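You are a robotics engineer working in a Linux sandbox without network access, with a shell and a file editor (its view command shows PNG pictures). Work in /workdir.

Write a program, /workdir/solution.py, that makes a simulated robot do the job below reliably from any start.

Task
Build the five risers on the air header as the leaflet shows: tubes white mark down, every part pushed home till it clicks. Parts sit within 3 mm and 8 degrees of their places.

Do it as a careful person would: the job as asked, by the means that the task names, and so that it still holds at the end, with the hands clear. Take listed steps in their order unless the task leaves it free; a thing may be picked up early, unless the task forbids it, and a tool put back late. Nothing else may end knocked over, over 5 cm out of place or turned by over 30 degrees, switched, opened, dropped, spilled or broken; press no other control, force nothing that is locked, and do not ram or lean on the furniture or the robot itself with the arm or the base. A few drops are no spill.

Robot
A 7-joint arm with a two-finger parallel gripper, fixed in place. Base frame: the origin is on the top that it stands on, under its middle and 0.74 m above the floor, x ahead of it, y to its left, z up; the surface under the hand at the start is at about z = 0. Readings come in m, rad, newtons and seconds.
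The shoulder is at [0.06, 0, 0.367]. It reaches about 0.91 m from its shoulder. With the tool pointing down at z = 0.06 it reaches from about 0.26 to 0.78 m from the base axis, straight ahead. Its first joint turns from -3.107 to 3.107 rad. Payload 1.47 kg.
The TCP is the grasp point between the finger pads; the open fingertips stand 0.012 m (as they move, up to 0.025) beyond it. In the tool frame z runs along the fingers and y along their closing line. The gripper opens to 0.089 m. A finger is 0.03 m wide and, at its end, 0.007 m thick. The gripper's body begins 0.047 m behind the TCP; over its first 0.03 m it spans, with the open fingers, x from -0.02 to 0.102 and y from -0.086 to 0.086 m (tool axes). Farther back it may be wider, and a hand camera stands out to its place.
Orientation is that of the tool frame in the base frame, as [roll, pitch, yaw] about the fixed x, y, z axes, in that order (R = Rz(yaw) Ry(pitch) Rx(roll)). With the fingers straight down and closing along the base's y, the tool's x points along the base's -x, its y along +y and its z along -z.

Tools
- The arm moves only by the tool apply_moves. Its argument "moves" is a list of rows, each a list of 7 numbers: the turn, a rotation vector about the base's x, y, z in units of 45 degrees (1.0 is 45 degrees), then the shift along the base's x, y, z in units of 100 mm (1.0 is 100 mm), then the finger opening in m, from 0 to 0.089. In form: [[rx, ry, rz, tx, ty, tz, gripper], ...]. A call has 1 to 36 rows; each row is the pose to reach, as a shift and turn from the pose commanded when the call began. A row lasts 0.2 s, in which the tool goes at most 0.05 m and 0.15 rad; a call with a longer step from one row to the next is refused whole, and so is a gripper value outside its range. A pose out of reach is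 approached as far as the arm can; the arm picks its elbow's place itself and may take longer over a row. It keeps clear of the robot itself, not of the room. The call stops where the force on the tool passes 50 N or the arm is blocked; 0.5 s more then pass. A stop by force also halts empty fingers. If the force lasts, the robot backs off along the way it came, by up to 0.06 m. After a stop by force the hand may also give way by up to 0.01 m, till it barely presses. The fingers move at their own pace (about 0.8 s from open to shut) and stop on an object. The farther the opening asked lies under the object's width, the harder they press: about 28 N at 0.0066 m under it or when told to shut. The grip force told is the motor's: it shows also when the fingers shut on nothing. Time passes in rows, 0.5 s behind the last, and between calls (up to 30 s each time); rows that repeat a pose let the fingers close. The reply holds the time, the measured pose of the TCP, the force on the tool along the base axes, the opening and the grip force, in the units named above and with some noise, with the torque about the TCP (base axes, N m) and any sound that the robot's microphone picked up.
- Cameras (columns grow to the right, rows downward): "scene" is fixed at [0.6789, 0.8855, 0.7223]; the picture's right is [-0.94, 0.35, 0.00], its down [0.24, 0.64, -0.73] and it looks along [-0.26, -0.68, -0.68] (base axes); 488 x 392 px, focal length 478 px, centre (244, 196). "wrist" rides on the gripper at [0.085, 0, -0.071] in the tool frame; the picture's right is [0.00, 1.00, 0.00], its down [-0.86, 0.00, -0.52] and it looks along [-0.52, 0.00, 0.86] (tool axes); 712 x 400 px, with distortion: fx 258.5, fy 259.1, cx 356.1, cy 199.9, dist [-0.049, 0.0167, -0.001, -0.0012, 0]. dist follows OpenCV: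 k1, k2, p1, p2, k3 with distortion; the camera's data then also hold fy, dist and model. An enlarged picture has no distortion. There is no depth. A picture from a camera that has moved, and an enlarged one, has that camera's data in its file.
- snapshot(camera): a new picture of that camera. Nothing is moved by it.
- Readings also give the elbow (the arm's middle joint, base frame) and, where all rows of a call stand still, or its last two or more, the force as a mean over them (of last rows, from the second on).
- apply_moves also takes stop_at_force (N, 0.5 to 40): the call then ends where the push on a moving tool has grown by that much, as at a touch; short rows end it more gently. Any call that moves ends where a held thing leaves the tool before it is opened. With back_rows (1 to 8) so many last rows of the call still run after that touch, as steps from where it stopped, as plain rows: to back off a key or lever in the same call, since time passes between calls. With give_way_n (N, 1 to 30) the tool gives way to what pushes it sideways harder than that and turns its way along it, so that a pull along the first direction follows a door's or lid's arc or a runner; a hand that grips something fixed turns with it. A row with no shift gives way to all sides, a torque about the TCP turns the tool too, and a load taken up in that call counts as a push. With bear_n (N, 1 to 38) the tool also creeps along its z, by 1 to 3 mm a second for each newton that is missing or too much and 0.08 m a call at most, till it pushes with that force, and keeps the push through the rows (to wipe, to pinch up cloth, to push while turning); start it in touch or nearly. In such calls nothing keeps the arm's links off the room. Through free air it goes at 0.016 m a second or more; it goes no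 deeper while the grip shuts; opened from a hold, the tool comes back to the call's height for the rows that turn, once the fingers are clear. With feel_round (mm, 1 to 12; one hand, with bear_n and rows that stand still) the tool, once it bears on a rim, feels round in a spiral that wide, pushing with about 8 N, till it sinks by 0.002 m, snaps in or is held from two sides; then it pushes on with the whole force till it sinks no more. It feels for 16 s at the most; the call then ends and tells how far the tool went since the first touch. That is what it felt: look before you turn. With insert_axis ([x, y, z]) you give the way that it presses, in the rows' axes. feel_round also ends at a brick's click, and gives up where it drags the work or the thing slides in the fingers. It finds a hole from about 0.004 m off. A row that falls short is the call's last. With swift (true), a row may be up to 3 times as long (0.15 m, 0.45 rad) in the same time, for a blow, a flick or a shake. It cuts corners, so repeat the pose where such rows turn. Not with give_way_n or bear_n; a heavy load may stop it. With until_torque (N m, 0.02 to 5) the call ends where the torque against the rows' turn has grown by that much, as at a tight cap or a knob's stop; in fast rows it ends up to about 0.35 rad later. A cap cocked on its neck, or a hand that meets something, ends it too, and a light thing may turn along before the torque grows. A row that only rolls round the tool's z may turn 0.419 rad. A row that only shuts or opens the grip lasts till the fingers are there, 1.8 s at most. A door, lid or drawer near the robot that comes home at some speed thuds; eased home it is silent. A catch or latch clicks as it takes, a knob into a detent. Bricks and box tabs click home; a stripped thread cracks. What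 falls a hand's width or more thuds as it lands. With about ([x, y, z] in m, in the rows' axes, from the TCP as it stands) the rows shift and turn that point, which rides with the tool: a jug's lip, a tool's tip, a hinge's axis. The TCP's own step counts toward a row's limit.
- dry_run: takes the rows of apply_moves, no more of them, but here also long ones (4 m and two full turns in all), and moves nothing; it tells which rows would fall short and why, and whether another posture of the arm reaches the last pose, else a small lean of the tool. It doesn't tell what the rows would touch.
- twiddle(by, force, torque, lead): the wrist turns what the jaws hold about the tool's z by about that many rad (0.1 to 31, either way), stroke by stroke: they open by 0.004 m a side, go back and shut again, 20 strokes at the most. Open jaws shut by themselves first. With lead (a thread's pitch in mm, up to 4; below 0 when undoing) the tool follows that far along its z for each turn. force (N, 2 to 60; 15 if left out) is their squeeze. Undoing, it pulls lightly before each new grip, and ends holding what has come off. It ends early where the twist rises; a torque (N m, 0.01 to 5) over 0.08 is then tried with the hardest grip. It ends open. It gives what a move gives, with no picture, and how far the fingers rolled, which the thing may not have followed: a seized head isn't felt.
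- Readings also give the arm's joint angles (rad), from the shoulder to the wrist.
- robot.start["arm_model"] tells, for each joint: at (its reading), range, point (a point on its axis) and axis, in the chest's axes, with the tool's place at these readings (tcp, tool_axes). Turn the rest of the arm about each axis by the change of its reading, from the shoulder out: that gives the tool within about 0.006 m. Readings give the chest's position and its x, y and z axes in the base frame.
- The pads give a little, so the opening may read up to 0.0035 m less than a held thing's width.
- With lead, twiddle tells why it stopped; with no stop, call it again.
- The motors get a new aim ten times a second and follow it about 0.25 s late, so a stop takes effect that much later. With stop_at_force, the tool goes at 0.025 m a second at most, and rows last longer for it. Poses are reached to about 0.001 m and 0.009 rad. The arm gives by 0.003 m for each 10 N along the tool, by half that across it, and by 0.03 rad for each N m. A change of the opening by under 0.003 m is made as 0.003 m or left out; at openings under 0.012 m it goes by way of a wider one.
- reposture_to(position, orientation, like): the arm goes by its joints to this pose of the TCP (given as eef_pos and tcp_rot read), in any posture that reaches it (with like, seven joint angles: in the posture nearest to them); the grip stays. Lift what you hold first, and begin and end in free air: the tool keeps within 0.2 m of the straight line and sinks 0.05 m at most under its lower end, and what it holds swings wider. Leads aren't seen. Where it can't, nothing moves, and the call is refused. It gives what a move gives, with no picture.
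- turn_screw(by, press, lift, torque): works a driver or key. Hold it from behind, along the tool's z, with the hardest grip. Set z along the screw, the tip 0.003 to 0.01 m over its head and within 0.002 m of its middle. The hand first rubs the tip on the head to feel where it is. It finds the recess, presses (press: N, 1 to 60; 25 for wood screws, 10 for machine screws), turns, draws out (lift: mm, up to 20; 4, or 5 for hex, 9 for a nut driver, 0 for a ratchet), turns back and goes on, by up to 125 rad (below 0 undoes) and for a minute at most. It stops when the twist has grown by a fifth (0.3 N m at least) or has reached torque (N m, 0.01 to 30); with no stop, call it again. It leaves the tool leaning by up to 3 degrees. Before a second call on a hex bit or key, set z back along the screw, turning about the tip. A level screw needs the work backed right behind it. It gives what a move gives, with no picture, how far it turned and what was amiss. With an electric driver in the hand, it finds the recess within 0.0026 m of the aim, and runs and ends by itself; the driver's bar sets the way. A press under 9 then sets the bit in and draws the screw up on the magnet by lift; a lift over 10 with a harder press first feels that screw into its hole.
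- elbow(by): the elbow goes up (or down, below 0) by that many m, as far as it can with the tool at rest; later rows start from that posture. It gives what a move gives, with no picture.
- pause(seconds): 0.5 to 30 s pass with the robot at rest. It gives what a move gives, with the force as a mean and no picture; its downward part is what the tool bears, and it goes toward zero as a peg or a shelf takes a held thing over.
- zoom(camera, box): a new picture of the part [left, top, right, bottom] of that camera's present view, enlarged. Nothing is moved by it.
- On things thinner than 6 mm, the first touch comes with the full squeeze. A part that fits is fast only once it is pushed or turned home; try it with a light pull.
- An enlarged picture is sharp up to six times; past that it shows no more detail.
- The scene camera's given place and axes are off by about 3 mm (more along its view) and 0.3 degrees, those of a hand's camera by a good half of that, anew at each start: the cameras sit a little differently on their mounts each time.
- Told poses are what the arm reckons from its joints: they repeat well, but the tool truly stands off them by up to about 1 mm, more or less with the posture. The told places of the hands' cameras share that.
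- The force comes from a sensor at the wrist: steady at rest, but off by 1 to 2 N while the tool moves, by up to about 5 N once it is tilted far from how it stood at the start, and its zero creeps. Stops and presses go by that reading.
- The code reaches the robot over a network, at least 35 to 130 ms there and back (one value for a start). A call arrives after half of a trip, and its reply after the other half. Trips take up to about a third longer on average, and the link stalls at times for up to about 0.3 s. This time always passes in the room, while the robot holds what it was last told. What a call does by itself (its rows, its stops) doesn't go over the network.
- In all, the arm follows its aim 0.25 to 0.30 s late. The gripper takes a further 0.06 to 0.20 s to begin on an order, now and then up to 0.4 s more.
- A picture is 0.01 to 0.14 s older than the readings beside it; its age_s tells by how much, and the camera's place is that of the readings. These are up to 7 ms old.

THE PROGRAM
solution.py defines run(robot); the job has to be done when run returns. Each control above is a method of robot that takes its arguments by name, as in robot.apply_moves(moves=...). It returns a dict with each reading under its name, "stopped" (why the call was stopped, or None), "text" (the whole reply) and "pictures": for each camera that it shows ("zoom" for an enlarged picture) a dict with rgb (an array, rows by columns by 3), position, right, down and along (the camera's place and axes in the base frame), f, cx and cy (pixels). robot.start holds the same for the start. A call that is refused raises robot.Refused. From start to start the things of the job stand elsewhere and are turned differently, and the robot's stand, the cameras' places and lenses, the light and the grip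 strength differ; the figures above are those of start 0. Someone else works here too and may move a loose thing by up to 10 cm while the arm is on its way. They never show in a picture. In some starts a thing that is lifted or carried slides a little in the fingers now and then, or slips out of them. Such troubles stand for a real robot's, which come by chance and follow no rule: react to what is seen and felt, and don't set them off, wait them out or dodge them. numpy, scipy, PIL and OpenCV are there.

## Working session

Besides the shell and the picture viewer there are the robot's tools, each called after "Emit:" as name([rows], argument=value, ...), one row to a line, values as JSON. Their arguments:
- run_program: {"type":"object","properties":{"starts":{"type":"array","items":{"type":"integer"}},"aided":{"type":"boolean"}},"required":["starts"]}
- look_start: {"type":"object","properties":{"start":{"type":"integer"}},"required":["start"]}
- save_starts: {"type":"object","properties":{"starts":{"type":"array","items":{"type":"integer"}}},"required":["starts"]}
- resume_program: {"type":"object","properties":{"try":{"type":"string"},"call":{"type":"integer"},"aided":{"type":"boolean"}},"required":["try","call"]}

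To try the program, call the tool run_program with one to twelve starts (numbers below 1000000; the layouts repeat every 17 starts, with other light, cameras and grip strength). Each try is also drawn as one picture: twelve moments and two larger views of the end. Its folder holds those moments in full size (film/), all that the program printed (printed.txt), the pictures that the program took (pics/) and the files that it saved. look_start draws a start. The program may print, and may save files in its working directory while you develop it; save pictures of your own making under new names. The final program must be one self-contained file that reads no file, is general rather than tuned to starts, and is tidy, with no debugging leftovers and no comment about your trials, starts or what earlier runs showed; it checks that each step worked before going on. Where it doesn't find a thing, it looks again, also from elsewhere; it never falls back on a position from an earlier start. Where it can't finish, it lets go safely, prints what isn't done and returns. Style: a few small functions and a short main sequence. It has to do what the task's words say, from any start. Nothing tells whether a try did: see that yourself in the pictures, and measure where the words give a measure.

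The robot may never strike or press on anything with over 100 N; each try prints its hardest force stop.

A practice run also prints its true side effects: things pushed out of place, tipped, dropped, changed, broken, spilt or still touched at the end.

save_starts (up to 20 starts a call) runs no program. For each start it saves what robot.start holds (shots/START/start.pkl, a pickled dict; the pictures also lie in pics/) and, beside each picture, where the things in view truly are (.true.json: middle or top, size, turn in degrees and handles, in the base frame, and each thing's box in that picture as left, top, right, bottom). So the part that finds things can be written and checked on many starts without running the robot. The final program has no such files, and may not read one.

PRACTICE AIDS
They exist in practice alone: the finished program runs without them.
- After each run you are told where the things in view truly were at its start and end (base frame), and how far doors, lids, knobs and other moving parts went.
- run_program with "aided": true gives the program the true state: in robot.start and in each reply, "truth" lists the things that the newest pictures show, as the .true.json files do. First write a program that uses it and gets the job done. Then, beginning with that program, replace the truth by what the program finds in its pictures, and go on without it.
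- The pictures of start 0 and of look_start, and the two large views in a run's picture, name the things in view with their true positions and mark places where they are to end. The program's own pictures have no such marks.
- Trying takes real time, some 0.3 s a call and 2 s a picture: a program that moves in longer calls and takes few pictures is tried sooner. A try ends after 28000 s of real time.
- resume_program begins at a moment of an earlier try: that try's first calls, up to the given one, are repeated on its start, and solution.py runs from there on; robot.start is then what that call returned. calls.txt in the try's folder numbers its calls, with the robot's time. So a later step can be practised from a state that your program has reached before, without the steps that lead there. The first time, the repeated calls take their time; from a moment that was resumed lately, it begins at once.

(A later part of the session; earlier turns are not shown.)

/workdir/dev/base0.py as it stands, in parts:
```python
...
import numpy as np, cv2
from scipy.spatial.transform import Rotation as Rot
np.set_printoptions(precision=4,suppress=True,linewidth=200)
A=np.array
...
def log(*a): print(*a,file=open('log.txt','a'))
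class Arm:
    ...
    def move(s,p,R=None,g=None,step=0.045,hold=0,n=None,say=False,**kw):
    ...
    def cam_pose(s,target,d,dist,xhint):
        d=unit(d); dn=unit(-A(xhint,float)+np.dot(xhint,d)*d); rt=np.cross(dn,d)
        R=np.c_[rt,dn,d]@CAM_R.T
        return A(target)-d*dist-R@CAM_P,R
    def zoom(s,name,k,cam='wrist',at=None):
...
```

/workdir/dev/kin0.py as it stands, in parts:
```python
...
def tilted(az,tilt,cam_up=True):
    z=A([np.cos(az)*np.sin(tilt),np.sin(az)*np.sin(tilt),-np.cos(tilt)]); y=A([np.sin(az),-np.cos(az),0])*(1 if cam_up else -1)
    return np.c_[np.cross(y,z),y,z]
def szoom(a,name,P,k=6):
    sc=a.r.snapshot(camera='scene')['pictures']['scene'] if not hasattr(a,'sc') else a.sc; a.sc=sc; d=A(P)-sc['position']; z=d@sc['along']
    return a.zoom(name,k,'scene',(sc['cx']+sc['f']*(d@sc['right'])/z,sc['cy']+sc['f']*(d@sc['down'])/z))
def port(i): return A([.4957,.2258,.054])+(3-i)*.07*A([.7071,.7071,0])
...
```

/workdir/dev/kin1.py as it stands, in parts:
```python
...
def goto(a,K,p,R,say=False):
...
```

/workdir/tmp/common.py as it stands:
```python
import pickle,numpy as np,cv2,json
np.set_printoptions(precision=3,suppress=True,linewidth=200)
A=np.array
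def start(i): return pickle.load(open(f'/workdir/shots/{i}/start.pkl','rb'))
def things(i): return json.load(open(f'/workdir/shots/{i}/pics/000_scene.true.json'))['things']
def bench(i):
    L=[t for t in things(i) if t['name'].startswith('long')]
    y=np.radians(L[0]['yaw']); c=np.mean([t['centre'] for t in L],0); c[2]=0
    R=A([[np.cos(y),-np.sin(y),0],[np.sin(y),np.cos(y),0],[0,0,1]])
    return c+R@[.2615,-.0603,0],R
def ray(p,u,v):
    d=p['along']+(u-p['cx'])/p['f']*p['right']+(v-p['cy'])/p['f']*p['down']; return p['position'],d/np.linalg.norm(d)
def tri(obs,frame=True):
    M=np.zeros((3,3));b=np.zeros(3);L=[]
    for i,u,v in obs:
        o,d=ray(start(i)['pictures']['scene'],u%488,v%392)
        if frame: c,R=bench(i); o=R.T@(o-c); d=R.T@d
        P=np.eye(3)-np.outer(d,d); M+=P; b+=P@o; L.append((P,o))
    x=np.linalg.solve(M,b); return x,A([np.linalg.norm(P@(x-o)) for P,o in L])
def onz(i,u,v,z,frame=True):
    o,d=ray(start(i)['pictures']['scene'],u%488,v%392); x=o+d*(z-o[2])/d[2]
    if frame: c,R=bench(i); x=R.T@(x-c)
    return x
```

View /workdir/tmp/a.png

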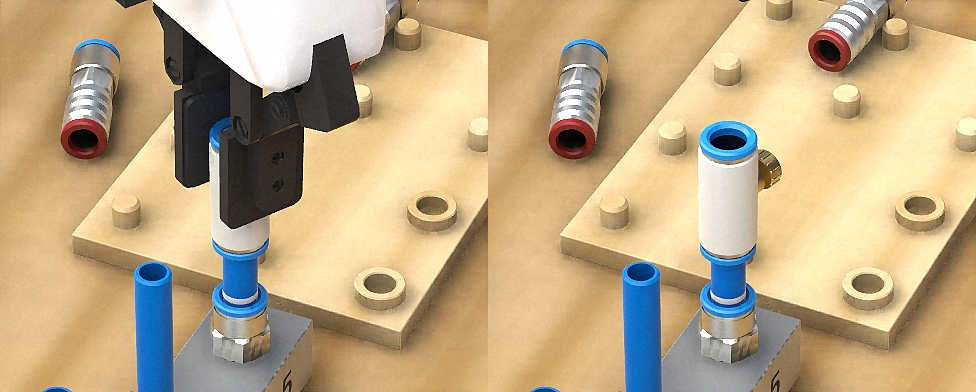

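```bash
cd /workdir/tmp; python3 - <<'E'
from common import *
seen={}
for i in range(17):
    for t in things(i):
        seen.setdefault((t['name'],tuple(t.get('size',()))),[]).append(i)
for k,v in seen.items(): print(k,sorted(set(v)))
print(json.load(open('/workdir/shots/3/pics/000_scene.true.json')).keys())
for i in range(17):
    for t in things(i):
        if 'white' in t['name'] or 'sil' in t['name']: print(i,t)
E
cat /workdir/runs/023_start0/printed.txt | head; ls /workdir/start0 /workdir/start0/pics /workdir/shots/0/pics
```

```text
('short blue tube', (0.013, 0.013, 0.052)) [0, 1, 2, 3, 4, 5, 6, 7, 8, 9, 10, 11, 12, 13, 14, 15, 16]
('green-banded check valve', (0.021, 0.02, 0.05)) [0, 1, 2, 3, 4, 5, 6, 7, 8, 9, 10, 11, 12, 13, 14, 15, 16]
('push-in gauge', (0.042, 0.042, 0.044)) [0, 1, 2, 3, 4, 5, 6, 7, 8, 9, 10, 11, 12, 13, 14, 15, 16]
('long blue tube', (0.013, 0.013, 0.078)) [0, 1, 2, 3, 4, 5, 6, 7, 8, 9, 10, 11, 12, 13, 14, 15, 16]
('red-handled valve', (0.021, 0.033, 0.056)) [0, 1, 2, 3, 4, 5, 6, 7, 8, 9, 10, 11, 12, 13, 14, 15, 16]
('push-in coupler', (0.021, 0.02, 0.06)) [0, 1, 2, 3, 4, 5, 6, 7, 8, 9, 10, 11, 12, 13, 14, 15, 16]
('yellow dust plug', (0.018, 0.018, 0.019)) [0, 1, 2, 3, 4, 5, 6, 7, 8, 9, 10, 11, 12, 13, 14, 15, 16]
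('black end cap', (0.021, 0.02, 0.026)) [0, 1, 2, 3, 4, 5, 6, 7, 8, 9, 10, 11, 12, 13, 14, 15, 16]
dict_keys(['time_s', 'things'])
/workdir/shots/0/pics:
000_scene.json
000_scene.png
000_scene.true.json
000_wrist.json
000_wrist.png
000_wrist.true.json

/workdir/start0:
pics

/workdir/start0/pics:
000_scene.json
000_scene.png
000_wrist.json
000_wrist.png
```

```bash
cd /workdir/tmp; python3 - <<'E'
from common import *
seen={}
for i in range(17):
    for t in json.load(open(f'/workdir/shots/{i}/pics/000_wrist.true.json'))['things']:
        seen.setdefault((t['name'],tuple(t.get('size',()))),[]).append(i)
        if 'white' in t['name'] or 'sil' in t['name'] or 'head' in t['name']: print(i,t)
for k,v in seen.items(): print(k,sorted(set(v)))
E
grep -l "white flow" -r /workdir/runs --include=*.txt --include=*.json --include=*.pkl| head
```

```text
('short blue tube', (0.013, 0.013, 0.052)) [0, 1, 2, 3, 4, 5, 6, 7, 8, 9, 10, 11, 12, 13, 14, 15, 16]
('green-banded check valve', (0.021, 0.02, 0.05)) [0, 1, 2, 3, 4, 5, 6, 7, 8, 9, 10, 11, 12, 13, 14, 15, 16]
('push-in gauge', (0.042, 0.042, 0.044)) [0, 1, 2, 3, 4, 5, 6, 7, 8, 9, 10, 11, 12, 13, 14, 15, 16]
('long blue tube', (0.013, 0.013, 0.078)) [0, 1, 2, 3, 4, 5, 6, 7, 8, 9, 10, 11, 12, 13, 14, 15, 16]
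('red-handled valve', (0.021, 0.033, 0.056)) [0, 1, 2, 3, 4, 5, 6, 7, 8, 9, 10, 11, 12, 13, 14, 15, 16]
('push-in coupler', (0.021, 0.02, 0.06)) [0, 1, 2, 3, 4, 5, 6, 7, 8, 9, 10, 11, 12, 13, 14, 15, 16]
('yellow dust plug', (0.018, 0.018, 0.019)) [0, 1, 2, 3, 4, 5, 6, 7, 8, 9, 10, 11, 12, 13, 14, 15, 16]
('black end cap', (0.021, 0.02, 0.026)) [0, 1, 2, 3, 4, 5, 6, 7, 8, 9, 10, 11, 12, 13, 14, 15, 16]
```

```bash
cd /workdir/tmp; python3 - <<'E'
from common import *
for n in ['top_red1','top_white','top_cap']:
    p=pickle.load(open(f'/workdir/runs/007_start0/{n}.pkl','rb'))
    im=p['rgb'].astype(float); m=(im[...,2]-im[...,0]>60).astype(np.uint8)
    k,lab,st,cen=cv2.connectedComponentsWithStats(m)
    print(n,p['f'],p['position'],[(st[i,4],cen[i].round(1)) for i in range(1,k) if st[i,4]>300])
    c=[cen[i] for i in range(1,k) if st[i,4]>300][-2:]
    if len(c)==2: print(np.linalg.norm(c[0]-c[1])/p['f']*(p['position'][2]-.0104-.005))
E
```

```text
top_red1 1539.9 [0.254 0.115 0.261] [(np.int32(2335), array([506.6, 139.7])), (np.int32(2947), array([99.8, 94.9])), (np.int32(2408), array([171.9, 206.7]))]
0.021222563863480825
top_white 1539.9 [0.339 0.216 0.261] [(np.int32(2390), array([267. ,  74.8])), (np.int32(2372), array([477.9, 291.8]))]
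0.0481703841150927
top_cap 1539.9 [0.434 0.269 0.26 ] [(np.int32(2341), array([319.5, 281. ]))]
```

```bash
cd /workdir; tail -1 runs/023_start0/calls.txt;  cat > dev/r.py <<'E'
def turn(a,az0,az1):
    G=port(5)*[1,1,0]+up*(.122+.002)
    a.move(G+up*.04,tilted(np.radians(az0),0),g=.04); a.move(G,hold=1); a.move(G,g=0,hold=2); a.move(G,tilted(np.radians(az1),0),hold=1); a.move(G,g=.04,hold=2); a.move(G+up*.035)
def top(a,az):
    G=port(5)*[1,1,0]+up*(.122+.0245+.003)
    a.move(G,g=0,hold=4); a.move(G-up*.008,stop_at_force=3,n=4); p=a.p.copy()
    for k in (.5,1,1.15):
        r=a.move(p+A([-.0085,-.002,-.013])*k,hold=2)
        log(az,p,a.p-p,r['mean force'],r['torque'],'snap' in r['text'])
        if 'snap' in r['text']: return True
    a.move(p); a.move(G)
def run(robot):
    a=Arm(robot);K=None; rad=np.radians
    az=194
    for nxt in (194,142,135,128):
        turn(a,az,nxt); az=nxt
        szoom(a,'az%d'%az,port(5)+up*.04)
        if top(a,az): break
E
cat dev/base0.py dev/kin0.py dev/kin1.py dev/r.py > solution.py
```

```text
223 331.4 s zoom
```

Emit:
resume_program(try="023_start0", call=223)

```text
start 0: the program ran to its end; ended at 395 s after 57 calls; force stops 0; side effects: none; picture: runs/024_start0/film.png
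truly, at the start (base frame, m): short blue tube middle [0.688, 0.46, 0.031], turned -135.0 degrees; green-banded check valve middle [0.327, -0.12, 0.01], turned -107.0 degrees; short blue tube middle [0.66, 0.432, 0.031], turned -135.0 degrees; push-in gauge middle [0.517, 0.035, 0.022], turned 122.0 degrees; long blue tube middle [0.752, 0.397, 0.044], turned -135.0 degrees; red-handled valve middle [0.208, 0.069, 0.012], turned 88.0 degrees; short blue tube middle [0.631, 0.404, 0.031], turned -135.0 degrees; push-in coupler middle [0.393, -0.063, 0.01], turned 157.0 degrees; yellow dust plug middle [0.602, 0.171, 0.01], turned 108.0 degrees; long blue tube middle [0.723, 0.368, 0.044], turned -135.0 degrees; black end cap middle [0.433, 0.269, 0.01], turned -111.0 degrees; long blue tube middle [0.695, 0.34, 0.044], turned -135.0 degrees; red-handled valve middle [0.254, 0.114, 0.01], turned 11.0 degrees; short blue tube middle [0.72, 0.429, 0.031], turned -135.0 degrees; push-in coupler middle [0.265, -0.065, 0.02], turned 131.0 degrees; yellow dust plug middle [0.312, -0.177, 0.01], turned 116.0 degrees
truly, at the end (base frame, m): short blue tube middle [0.688, 0.46, 0.031], turned -135.0 degrees; green-banded check valve middle [0.594, 0.325, 0.098], turned 83.0 degrees; short blue tube middle [0.66, 0.432, 0.031], turned -135.0 degrees; push-in gauge middle [0.517, 0.035, 0.022], turned 122.0 degrees; long blue tube middle [0.544, 0.276, 0.075], turned -120.0 degrees; red-handled valve middle [0.208, 0.069, 0.012], turned 88.0 degrees; short blue tube middle [0.396, 0.127, 0.062], turned -136.0 degrees; push-in coupler middle [0.393, -0.063, 0.01], turned 157.0 degrees; yellow dust plug middle [0.602, 0.171, 0.01], turned 108.0 degrees; long blue tube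 middle [0.495, 0.226, 0.075], turned -135.0 degrees; black end cap middle [0.433, 0.269, 0.01], turned -111.0 degrees; long blue tube middle [0.445, 0.177, 0.075], turned -136.0 degrees; red-handled valve middle [0.254, 0.114, 0.01], turned 11.0 degrees; short blue tube middle [0.72, 0.429, 0.031], turned -135.0 degrees; push-in coupler middle [0.265, -0.065, 0.02], turned 131.0 degrees; yellow dust plug middle [0.312, -0.177, 0.01], turned 116.0 degrees
```

```bash
cd /workdir; grep -v "^t=" runs/024_start0/log.txt; ls runs/024_start0
```

```text
194 [0.397  0.1275 0.1475] [-0.0011 -0.0006 -0.0004] [0.57, 0.4, 11.17] [-0.03, -0.05, 0.0] False
194 [0.397  0.1275 0.1475] [-0.0015 -0.0004 -0.0007] [-0.36, -0.12, 24.41] [-0.04, 0.01, 0.0] False
194 [0.397  0.1275 0.1475] [-0.0022  0.0001 -0.0008] [-0.34, -0.25, 26.86] [-0.02, -0.1, 0.0] False
142 [0.3975 0.1268 0.1475] [-0.0015 -0.0007 -0.0005] [1.16, 0.42, 10.98] [-0.08, -0.04, 0.0] False
142 [0.3975 0.1268 0.1475] [-0.0026 -0.0005 -0.0005] [1.42, 0.2, 21.67] [-0.11, -0.09, -0.02] False
142 [0.3975 0.1268 0.1475] [-0.0026 -0.0001 -0.0006] [1.11, -0.04, 25.88] [-0.11, -0.1, -0.01] False
135 [0.3957 0.1265 0.1473] [-0.0008 -0.0002  0.    ] [-0.05, 0.12, 11.57] [-0.08, -0.04, 0.0] False
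135 [0.3957 0.1265 0.1473] [-0.0014 -0.0002 -0.0004] [-0.21, 0.05, 23.99] [-0.05, 0.05, 0.0] False
135 [0.3957 0.1265 0.1473] [-0.0022 -0.0001 -0.0006] [-0.17, -0.51, 26.42] [-0.11, -0.02, 0.0] False
128 [0.3967 0.1271 0.1473] [-0.0004 -0.0004 -0.0003] [0.12, 1.04, 11.05] [-0.06, -0.02, 0.0] False
128 [0.3967 0.1271 0.1473] [-0.0014  0.0001 -0.0005] [0.64, 0.45, 23.84] [-0.11, -0.02, -0.01] False
128 [0.3967 0.1271 0.1473] [-0.0018 -0.0001 -0.0006] [0.59, 0.6, 25.95] [-0.06, 0.01, 0.0] False
az128.pkl
az128.png
az135.pkl
az135.png
az142.pkl
az142.png
az194.pkl
az194.png
calls.txt
film
film.png
log.txt
pics
printed.txt
solution.py
```

```bash
cd /workdir; tail -1 runs/024_start0/calls.txt;  cat > dev/r.py <<'E'
def turn(a,az0,az1):
    G=port(5)*[1,1,0]+up*(.122+.002)
    a.move(G+up*.04,tilted(np.radians(az0),0),g=.04); a.move(G,hold=1); a.move(G,g=0,hold=2); a.move(G,tilted(np.radians(az1),0),hold=1); a.move(G,g=.04,hold=2); a.move(G+up*.035)
def top(a,az):
    G=port(5)*[1,1,0]+up*(.122+.0245+.003)
    a.move(G,g=0,hold=4); a.move(G-up*.008,stop_at_force=3,n=4); p=a.p.copy()
    for k in (1,1.3,1.6,1.9):
        r=a.move(p+A([-.0075,-.002,-.013])*k,hold=2)
        log(az,p,a.p-p,r['mean force'],r['torque'],'snap' in r['text'],r['stopped'])
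        if 'snap' in r['text']: return True
    a.move(p); a.move(G)
def run(robot):
    a=Arm(robot);K=None; rad=np.radians
    az=128
    for nxt in (135,):
        turn(a,az,nxt); az=nxt
        szoom(a,'az%d'%az,port(5)+up*.04)
        if top(a,az): break
    a.move(a.cp+up*.1,g=.089)
    p,R=a.cam_pose(port(5)+up*.04,[.707,-.707,-.8],.2,[0,0,1]); goto(a,None,p,R); a.zoom('w',3)
E
cat dev/base0.py dev/kin0.py dev/kin1.py dev/r.py > solution.py
```

```text
280 395.0 s apply_moves
```

Emit:
resume_program(try="024_start0", call=280)

```text
start 0: the program ran to its end; ended at 424 s after 24 calls; force stops 0; side effects: none; picture: runs/025_start0/film.png
truly, at the start (base frame, m): short blue tube middle [0.688, 0.46, 0.031], turned -135.0 degrees; green-banded check valve middle [0.327, -0.12, 0.01], turned -107.0 degrees; short blue tube middle [0.66, 0.432, 0.031], turned -135.0 degrees; push-in gauge middle [0.517, 0.035, 0.022], turned 122.0 degrees; long blue tube middle [0.752, 0.397, 0.044], turned -135.0 degrees; red-handled valve middle [0.208, 0.069, 0.012], turned 88.0 degrees; short blue tube middle [0.631, 0.404, 0.031], turned -135.0 degrees; push-in coupler middle [0.393, -0.063, 0.01], turned 157.0 degrees; yellow dust plug middle [0.602, 0.171, 0.01], turned 108.0 degrees; long blue tube middle [0.723, 0.368, 0.044], turned -135.0 degrees; black end cap middle [0.433, 0.269, 0.01], turned -111.0 degrees; long blue tube middle [0.695, 0.34, 0.044], turned -135.0 degrees; red-handled valve middle [0.254, 0.114, 0.01], turned 11.0 degrees; short blue tube middle [0.72, 0.429, 0.031], turned -135.0 degrees; push-in coupler middle [0.265, -0.065, 0.02], turned 131.0 degrees; yellow dust plug middle [0.312, -0.177, 0.01], turned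 116.0 degrees
truly, at the end (base frame, m): short blue tube middle [0.688, 0.46, 0.031], turned -135.0 degrees; green-banded check valve middle [0.594, 0.325, 0.098], turned 83.0 degrees; short blue tube middle [0.66, 0.432, 0.031], turned -135.0 degrees; push-in gauge middle [0.517, 0.035, 0.022], turned 122.0 degrees; long blue tube middle [0.544, 0.276, 0.075], turned -120.0 degrees; red-handled valve middle [0.208, 0.069, 0.012], turned 88.0 degrees; short blue tube middle [0.396, 0.127, 0.062], turned -136.0 degrees; push-in coupler middle [0.393, -0.063, 0.01], turned 157.0 degrees; yellow dust plug middle [0.602, 0.171, 0.01], turned 108.0 degrees; long blue tube middle [0.495, 0.226, 0.075], turned -135.0 degrees; black end cap middle [0.433, 0.269, 0.01], turned -111.0 degrees; long blue tube middle [0.445, 0.177, 0.075], turned -136.0 degrees; red-handled valve middle [0.254, 0.114, 0.01], turned 11.0 degrees; short blue tube middle [0.72, 0.429, 0.031], turned -135.0 degrees; push-in coupler middle [0.265, -0.065, 0.02], turned 131.0 degrees; yellow dust plug middle [0.312, -0.177, 0.01], turned 116.0 degrees
```

```bash
cd /workdir; grep -v "^t=" runs/025_start0/log.txt; ls runs/025_start0
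```

```text
135 [0.3974 0.1272 0.1475] [-0.0009 -0.0002 -0.0006] [0.38, 0.07, 24.07] [-0.05, -0.05, 0.0] False None
135 [0.3974 0.1272 0.1475] [-0.0014  0.     -0.0008] [0.44, -0.03, 30.41] [-0.02, -0.09, -0.01] False None
135 [0.3974 0.1272 0.1475] [-0.0017 -0.0003 -0.0017] [0.28, 0.06, 36.5] [0.02, -0.01, 0.0] True None
goto [ 1.62  0.73 -0.3   2.28 -0.9   1.37  2.9 ] minz 0.115
az135.pkl
az135.png
calls.txt
film
film.png
log.txt
pics
printed.txt
solution.py
w.pkl
w.png
```

```bash
cd /workdir; tail -1 runs/020_start0/calls.txt;  cat > dev/r.py <<'E'
def turn(a,az0,az1):
    G=port(5)*[1,1,0]+up*(.122+.002)
    a.move(G+up*.04,tilted(np.radians(az0),0),g=.04); a.move(G,hold=1); a.move(G,g=0,hold=2); a.move(G,tilted(np.radians(az1),0),hold=1); a.move(G,g=.04,hold=2); a.move(G+up*.035)
def top(a,az):
    G=port(5)*[1,1,0]+up*(.122+.0245+.003)
    a.move(G,g=0,hold=4); a.move(G-up*.008,stop_at_force=3,n=4); p=a.p.copy()
    for k in (1,1.3,1.45,1.6,1.75,1.9):
        r=a.move(p+A([-.0075,-.002,-.013])*k,hold=2)
        log(az,p,a.p-p,r['mean force'],r['torque'],'snap' in r['text'],r['stopped'])
        if 'snap' in r['text']: return True
    a.move(p); a.move(G)
def run(robot):
    a=Arm(robot);K=None; rad=np.radians
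    az=np.degrees(np.arctan2(a.R[0,1],-a.R[1,1]))
    az=az%360 if az<-150 else az
    for nxt in ((194,170,155,135) if az>0 else (-108,-95,-80,-72,-64)):
        turn(a,az,nxt); az=nxt
        szoom(a,'az%d'%az,port(5)+up*.04)
        if top(a,az): break
E
cat dev/base0.py dev/kin0.py dev/kin1.py dev/r.py > solution.py
```

```text
318 460.2 s zoom
```

Emit:
resume_program(try="023_start0", call=223)

```text
start 0: the program ran to its end; ended at 344 s after 12 calls; force stops 0; side effects: pf flow52 is still touched; picture: runs/026_start0/film.png
truly, at the start (base frame, m): short blue tube middle [0.688, 0.46, 0.031], turned -135.0 degrees; green-banded check valve middle [0.327, -0.12, 0.01], turned -107.0 degrees; short blue tube middle [0.66, 0.432, 0.031], turned -135.0 degrees; push-in gauge middle [0.517, 0.035, 0.022], turned 122.0 degrees; long blue tube middle [0.752, 0.397, 0.044], turned -135.0 degrees; red-handled valve middle [0.208, 0.069, 0.012], turned 88.0 degrees; short blue tube middle [0.631, 0.404, 0.031], turned -135.0 degrees; push-in coupler middle [0.393, -0.063, 0.01], turned 157.0 degrees; yellow dust plug middle [0.602, 0.171, 0.01], turned 108.0 degrees; long blue tube middle [0.723, 0.368, 0.044], turned -135.0 degrees; black end cap middle [0.433, 0.269, 0.01], turned -111.0 degrees; long blue tube middle [0.695, 0.34, 0.044], turned -135.0 degrees; red-handled valve middle [0.254, 0.114, 0.01], turned 11.0 degrees; short blue tube middle [0.72, 0.429, 0.031], turned -135.0 degrees; push-in coupler middle [0.265, -0.065, 0.02], turned 131.0 degrees; yellow dust plug middle [0.312, -0.177, 0.01], turned 116.0 degrees
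truly, at the end (base frame, m): short blue tube middle [0.688, 0.46, 0.031], turned -135.0 degrees; green-banded check valve middle [0.594, 0.325, 0.098], turned 83.0 degrees; short blue tube middle [0.66, 0.432, 0.031], turned -135.0 degrees; push-in gauge middle [0.517, 0.035, 0.022], turned 122.0 degrees; long blue tube middle [0.544, 0.276, 0.075], turned -120.0 degrees; red-handled valve middle [0.208, 0.069, 0.012], turned 88.0 degrees; short blue tube middle [0.396, 0.127, 0.062], turned -136.0 degrees; push-in coupler middle [0.393, -0.063, 0.01], turned 157.0 degrees; yellow dust plug middle [0.602, 0.171, 0.01], turned 108.0 degrees; long blue tube middle [0.495, 0.226, 0.075], turned -135.0 degrees; black end cap middle [0.433, 0.269, 0.01], turned -111.0 degrees; long blue tube middle [0.445, 0.177, 0.075], turned -136.0 degrees; red-handled valve middle [0.254, 0.114, 0.01], turned 11.0 degrees; short blue tube middle [0.72, 0.429, 0.031], turned -135.0 degrees; push-in coupler middle [0.265, -0.065, 0.02], turned 131.0 degrees; short blue tube middle [0.692, 0.4, 0.031], turned -135.0 degrees
```

Emit:
resume_program(try="020_start0", call=318)

```text
start 0: the program ran to its end; ended at 559 s after 86 calls; force stops 0; side effects: none; picture: runs/027_start0/film.png
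truly, at the start (base frame, m): short blue tube middle [0.688, 0.46, 0.031], turned -135.0 degrees; green-banded check valve middle [0.327, -0.12, 0.01], turned -107.0 degrees; short blue tube middle [0.66, 0.432, 0.031], turned -135.0 degrees; push-in gauge middle [0.517, 0.035, 0.022], turned 122.0 degrees; long blue tube middle [0.752, 0.397, 0.044], turned -135.0 degrees; red-handled valve middle [0.208, 0.069, 0.012], turned 88.0 degrees; short blue tube middle [0.631, 0.404, 0.031], turned -135.0 degrees; push-in coupler middle [0.393, -0.063, 0.01], turned 157.0 degrees; yellow dust plug middle [0.602, 0.171, 0.01], turned 108.0 degrees; long blue tube middle [0.723, 0.368, 0.044], turned -135.0 degrees; black end cap middle [0.433, 0.269, 0.01], turned -111.0 degrees; long blue tube middle [0.695, 0.34, 0.044], turned -135.0 degrees; red-handled valve middle [0.254, 0.114, 0.01], turned 11.0 degrees; short blue tube middle [0.72, 0.429, 0.031], turned -135.0 degrees; push-in coupler middle [0.265, -0.065, 0.02], turned 131.0 degrees; yellow dust plug middle [0.312, -0.177, 0.01], turned 116.0 degrees
truly, at the end (base frame, m): short blue tube middle [0.688, 0.46, 0.031], turned -135.0 degrees; green-banded check valve middle [0.594, 0.325, 0.098], turned 83.0 degrees; short blue tube middle [0.66, 0.432, 0.031], turned -135.0 degrees; push-in gauge middle [0.517, 0.035, 0.022], turned 122.0 degrees; long blue tube middle [0.544, 0.276, 0.075], turned -120.0 degrees; red-handled valve middle [0.208, 0.069, 0.012], turned 88.0 degrees; short blue tube middle [0.396, 0.127, 0.062], turned -136.0 degrees; push-in coupler middle [0.393, -0.063, 0.01], turned 157.0 degrees; yellow dust plug middle [0.602, 0.171, 0.01], turned 108.0 degrees; long blue tube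 middle [0.495, 0.226, 0.075], turned -135.0 degrees; black end cap middle [0.495, 0.226, 0.111], turned 65.0 degrees; long blue tube middle [0.445, 0.177, 0.075], turned -136.0 degrees; red-handled valve middle [0.553, 0.149, 0.01], turned -53.0 degrees; short blue tube middle [0.72, 0.429, 0.031], turned -135.0 degrees; push-in coupler middle [0.265, -0.065, 0.02], turned 131.0 degrees; short blue tube middle [0.692, 0.4, 0.031], turned -135.0 degrees
```

```bash
cd /workdir; grep -v "^t=" runs/02[67]_start0/log.txt -h
```

```text
194 [0.3967 0.1272 0.1474] [-0.0009 -0.0002 -0.0007] [-1.03, -0.34, 24.52] [-0.11, 0.01, -0.01] False None
194 [0.3967 0.1272 0.1474] [-0.0015 -0.0006 -0.0015] [-0.45, -0.44, 29.26] [-0.05, 0.04, 0.0] True None
-108 [0.3971 0.1269 0.1462] [-0.001  -0.0003 -0.0005] [0.08, -0.48, 24.48] [-0.11, -0.06, -0.01] False None
-108 [0.3971 0.1269 0.1462] [-0.0009 -0.0003 -0.0005] [-0.14, -0.73, 32.39] [-0.15, -0.03, 0.0] False None
-108 [0.3971 0.1269 0.1462] [-0.0011  0.     -0.0005] [0.05, -1.33, 34.62] [-0.23, -0.05, 0.02] False None
-108 [0.3971 0.1269 0.1462] [-0.0012 -0.0001 -0.0006] [0.18, -1.53, 38.41] [-0.23, -0.05, 0.02] False None
-108 [0.3971 0.1269 0.1462] [-0.0009 -0.0004 -0.0006] [-0.54, -1.27, 42.4] [-0.24, -0.02, 0.01] False None
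-108 [0.3971 0.1269 0.1462] [-0.0013 -0.0001 -0.0006] [-0.15, -2.12, 46.28] [-0.29, -0.01, 0.03] False None
-95 [0.397  0.1266 0.146 ] [-0.0011  0.     -0.0004] [0.16, -0.36, 24.24] [-0.16, -0.07, -0.01] False None
-95 [0.397  0.1266 0.146 ] [-0.0009  0.     -0.0005] [-0.14, -0.45, 32.66] [-0.21, -0.07, -0.02] False None
-95 [0.397  0.1266 0.146 ] [-0.0011 -0.0002 -0.0005] [0.02, -0.41, 34.74] [-0.19, -0.03, -0.02] False None
-95 [0.397  0.1266 0.146 ] [-0.0012  0.0001 -0.0005] [0.12, -0.89, 38.3] [-0.26, -0.04, -0.01] False None
-95 [0.397  0.1266 0.146 ] [-0.0013  0.0001 -0.0005] [0.09, -1.22, 42.6] [-0.25, -0.05, 0.0] False None
-95 [0.397  0.1266 0.146 ] [-0.0014 -0.0001 -0.0005] [0.17, -0.89, 46.08] [-0.26, -0.03, -0.02] False None
-80 [0.3963 0.1261 0.1461] [-0.0009  0.0001 -0.0003] [-0.51, -0.18, 24.54] [-0.09, -0.05, -0.01] False None
-80 [0.3963 0.1261 0.1461] [-0.0006  0.0003 -0.0004] [-0.96, -0.81, 32.83] [-0.16, 0.0, 0.0] False None
-80 [0.3963 0.1261 0.1461] [-0.0011  0.0002 -0.0004] [-0.43, -0.72, 34.6] [-0.11, -0.06, -0.01] False None
-80 [0.3963 0.1261 0.1461] [-0.0007  0.0003 -0.0004] [-1.05, -1.01, 38.87] [-0.15, -0.02, -0.01] False None
-80 [0.3963 0.1261 0.1461] [-0.0012  0.0004 -0.0004] [-0.56, -1.38, 42.47] [-0.18, -0.05, 0.0] False None
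-80 [0.3963 0.1261 0.1461] [-0.0011  0.0002 -0.0005] [-0.65, -1.1, 46.74] [-0.13, 0.0, 0.0] False None
-72 [0.3966 0.1268 0.146 ] [-0.0007 -0.0001 -0.0005] [-0.68, 0.22, 25.44] [-0.17, -0.15, -0.02] False None
-72 [0.3966 0.1268 0.146 ] [-0.0007  0.     -0.0006] [-0.75, -0.16, 33.62] [-0.12, -0.06, -0.01] False None
-72 [0.3966 0.1268 0.146 ] [-0.0011 -0.0002 -0.0006] [-0.22, 0.07, 35.24] [-0.15, -0.11, -0.01] False None
-72 [0.3966 0.1268 0.146 ] [-0.0007  0.     -0.0006] [-0.93, -0.21, 39.56] [-0.15, -0.06, -0.01] False None
-72 [0.3966 0.1268 0.146 ] [-0.0005  0.     -0.0007] [-1.22, -0.29, 43.44] [-0.15, -0.06, 0.0] False None
-72 [0.3966 0.1268 0.146 ] [-0.001   0.0001 -0.0007] [-0.41, -0.59, 46.89] [-0.19, -0.07, -0.01] False None
-64 [0.3974 0.1261 0.146 ] [-0.0005  0.0005 -0.0003] [-0.47, -0.95, 25.07] [-0.14, -0.09, -0.01] False None
-64 [0.3974 0.1261 0.146 ] [-0.0008  0.0002 -0.0004] [0.04, -0.8, 31.31] [-0.09, -0.11, -0.02] False None
-64 [0.3974 0.1261 0.146 ] [-0.0008  0.0004 -0.0004] [0.13, -1.5, 35.25] [-0.09, -0.12, 0.01] False None
-64 [0.3974 0.1261 0.146 ] [-0.0008  0.0005 -0.0004] [-0.11, -1.79, 39.16] [-0.11, -0.09, 0.0] False None
-64 [0.3974 0.1261 0.146 ] [-0.0008  0.0005 -0.0005] [-0.15, -1.73, 42.92] [-0.11, -0.07, 0.0] False None
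-64 [0.3974 0.1261 0.146 ] [-0.001   0.0005 -0.0005] [-0.04, -1.62, 46.47] [-0.11, -0.05, -0.01] False None
```

```bash
cd /workdir; python3 -c "
import cv2,numpy as np
I=[cv2.resize(cv2.imread('runs/%s.png'%n)[90:330,160:320],None,fx=3,fy=3,interpolation=cv2.INTER_CUBIC) for n in ['024_start0/az135','027_start0/az-72','027_start0/az-108']]
cv2.imwrite('tmp/a.png',np.hstack(I))
"
```

```text
(no output)
```

View /workdir/tmp/a.png

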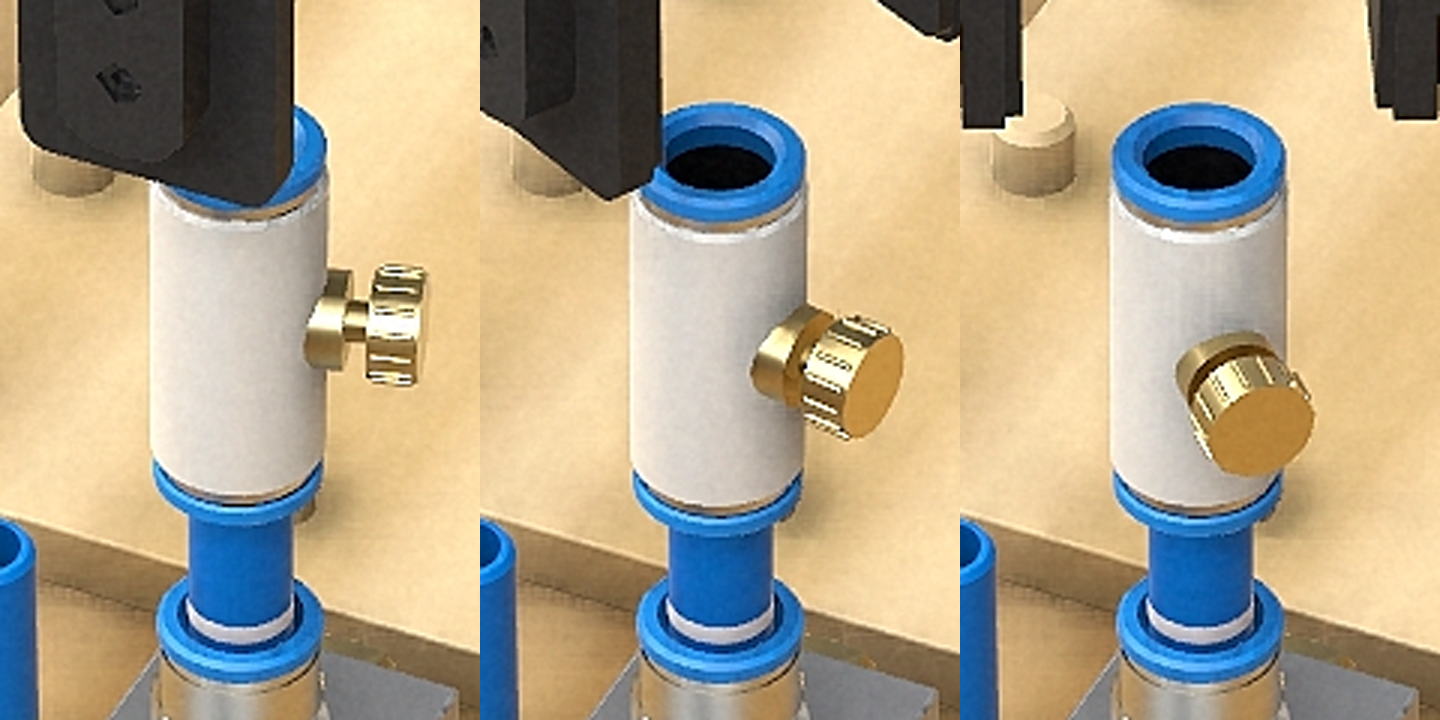

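View /workdir/runs/025_start0/w.png

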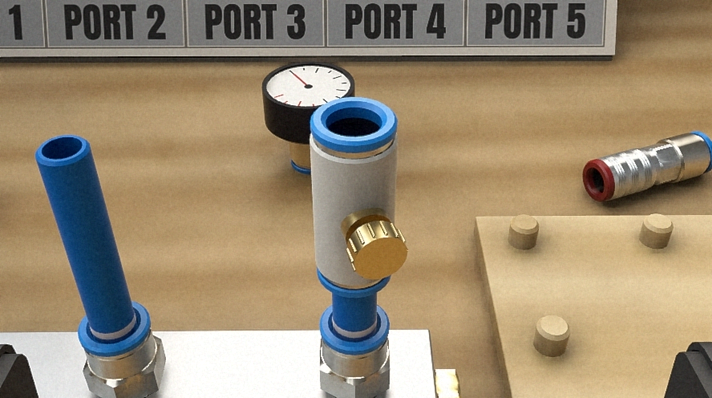

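```bash
cd /workdir/tmp; python3 - <<'E'
from common import *
I=[]
for i in range(17):
    s=start(i); im=s['pictures']['scene']['rgb'][:,:,::-1].copy(); cv2.putText(im,str(i),(5,25),0,.9,(0,255,255),2); I.append(im)
    c,R=bench(i); w=s['pictures']['wrist']; Rt=__import__('scipy.spatial.transform',fromlist=['x']).Rotation.from_euler('xyz',s['tcp_rot']).as_matrix()
    print(i,'J1',(R.T@(A([.06,0,0])-c))[:2],'cam',R.T@(s['pictures']['scene']['position']-c),'tcp',R.T@(A(s['eef_pos'])-c),'wc',Rt.T@(w['position']-A(s['eef_pos'])),Rt.T@w['along'],round(w['f']),''.join(t['name'][0] for t in things(i)))
I.append(I[0]*0)
cv2.imwrite('a.png',np.vstack([np.hstack(I[k:k+3]) for k in (0,3,6)]))
cv2.imwrite('b.png',np.vstack([np.hstack(I[k:k+3]) for k in (9,12,15)]))
E
```

```text
0 J1 [ 0.468 -0.148] cam [-0.596 -0.337  0.722] tcp [0.274 0.207 0.344] wc [ 0.084  0.    -0.072] [-0.518 -0.001  0.856] 258 sgsplrspylblrspy
1 J1 [ 0.45  -0.191] cam [-0.629 -0.247  0.713] tcp [0.22  0.085 0.334] wc [ 0.086 -0.001 -0.072] [-0.517 -0.     0.856] 258 sgsplrspylblrspy
2 J1 [ 0.368 -0.148] cam [-0.469 -0.351  0.8  ] tcp [0.225 0.233 0.301] wc [ 0.085 -0.001 -0.072] [-0.517 -0.     0.856] 258 sgsplrspylblrspy
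3 J1 [-0.43  -0.191] cam [ 0.795 -0.131  0.733] tcp [-0.041 -0.306  0.318] wc [ 0.084  0.    -0.071] [-0.519 -0.001  0.855] 258 sgsplrspylblrspy
4 J1 [-0.38   0.259] cam [ 0.716 -0.442  1.16 ] tcp [-0.258 -0.173  0.302] wc [ 0.085  0.001 -0.071] [-0.517 -0.001  0.856] 258 sgsplrspylblrspy
5 J1 [ 0.368 -0.148] cam [-0.35  -0.443  0.901] tcp [0.1   0.153 0.305] wc [ 0.085 -0.001 -0.071] [-0.517  0.002  0.856] 258 sgsplrspylblrspy
6 J1 [-0.447  0.201] cam [-0.655 -0.328  0.625] tcp [-0.064  0.021  0.347] wc [ 0.086 -0.001 -0.072] [-0.516 -0.001  0.856] 258 sgsplrspylblrspy
7 J1 [-0.43   0.209] cam [ 0.667 -0.408  1.107] tcp [-0.145 -0.133  0.34 ] wc [ 0.085  0.001 -0.072] [-0.518  0.001  0.855] 258 sgsplrspylblrspy
8 J1 [ 0.45  -0.191] cam [-0.7   -0.133  0.688] tcp [ 0.057 -0.284  0.343] wc [ 0.086  0.001 -0.072] [-0.518 -0.001  0.856] 258 sgsplrspylblrspy
9 J1 [ 0.468 -0.148] cam [-0.508 -0.504  1.15 ] tcp [ 0.12  -0.334  0.244] wc [ 0.085 -0.001 -0.071] [-0.517 -0.001  0.856] 258 sgsplrspylblrspy
10 J1 [-0.447 -0.148] cam [ 0.441 -0.603  0.788] tcp [-0.1    0.06   0.349] wc [ 0.086  0.    -0.071] [-0.517 -0.001  0.856] 258 sgsplrspylblrspy
11 J1 [-0.38   0.209] cam [ 0.676 -0.348  0.719] tcp [-0.106 -0.103  0.267] wc [ 0.086  0.    -0.071] [-0.517 -0.002  0.856] 258 sgsplrspylblrspy
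12 J1 [ 0.468 -0.148] cam [-0.39  -0.612  0.611] tcp [ 0.115 -0.165  0.326] wc [ 0.086  0.    -0.072] [-0.518  0.002  0.856] 258 sgsplrspylblrspy
13 J1 [ 0.468 -0.148] cam [-0.532 -0.493  0.614] tcp [ 0.057 -0.007  0.328] wc [ 0.084 -0.    -0.072] [-0.517 -0.002  0.856] 258 sgsplrspylblrspy
14 J1 [ 0.45  -0.191] cam [-0.517 -0.401  0.735] tcp [0.26  0.081 0.276] wc [ 0.084  0.    -0.071] [-0.518  0.001  0.856] 258 sgsplrspylblrspy
15 J1 [-0.43   0.209] cam [-0.66  -0.326  0.648] tcp [0.015 0.034 0.255] wc [ 0.085 -0.001 -0.071] [-0.518  0.     0.855] 258 sgsplrspylblrspy
16 J1 [ 0.468 -0.148] cam [-0.605 -0.306  0.739] tcp [-0.002 -0.062  0.352] wc [ 0.085 -0.001 -0.072] [-0.518  0.001  0.855] 258 sgsplrspylblrspy
```

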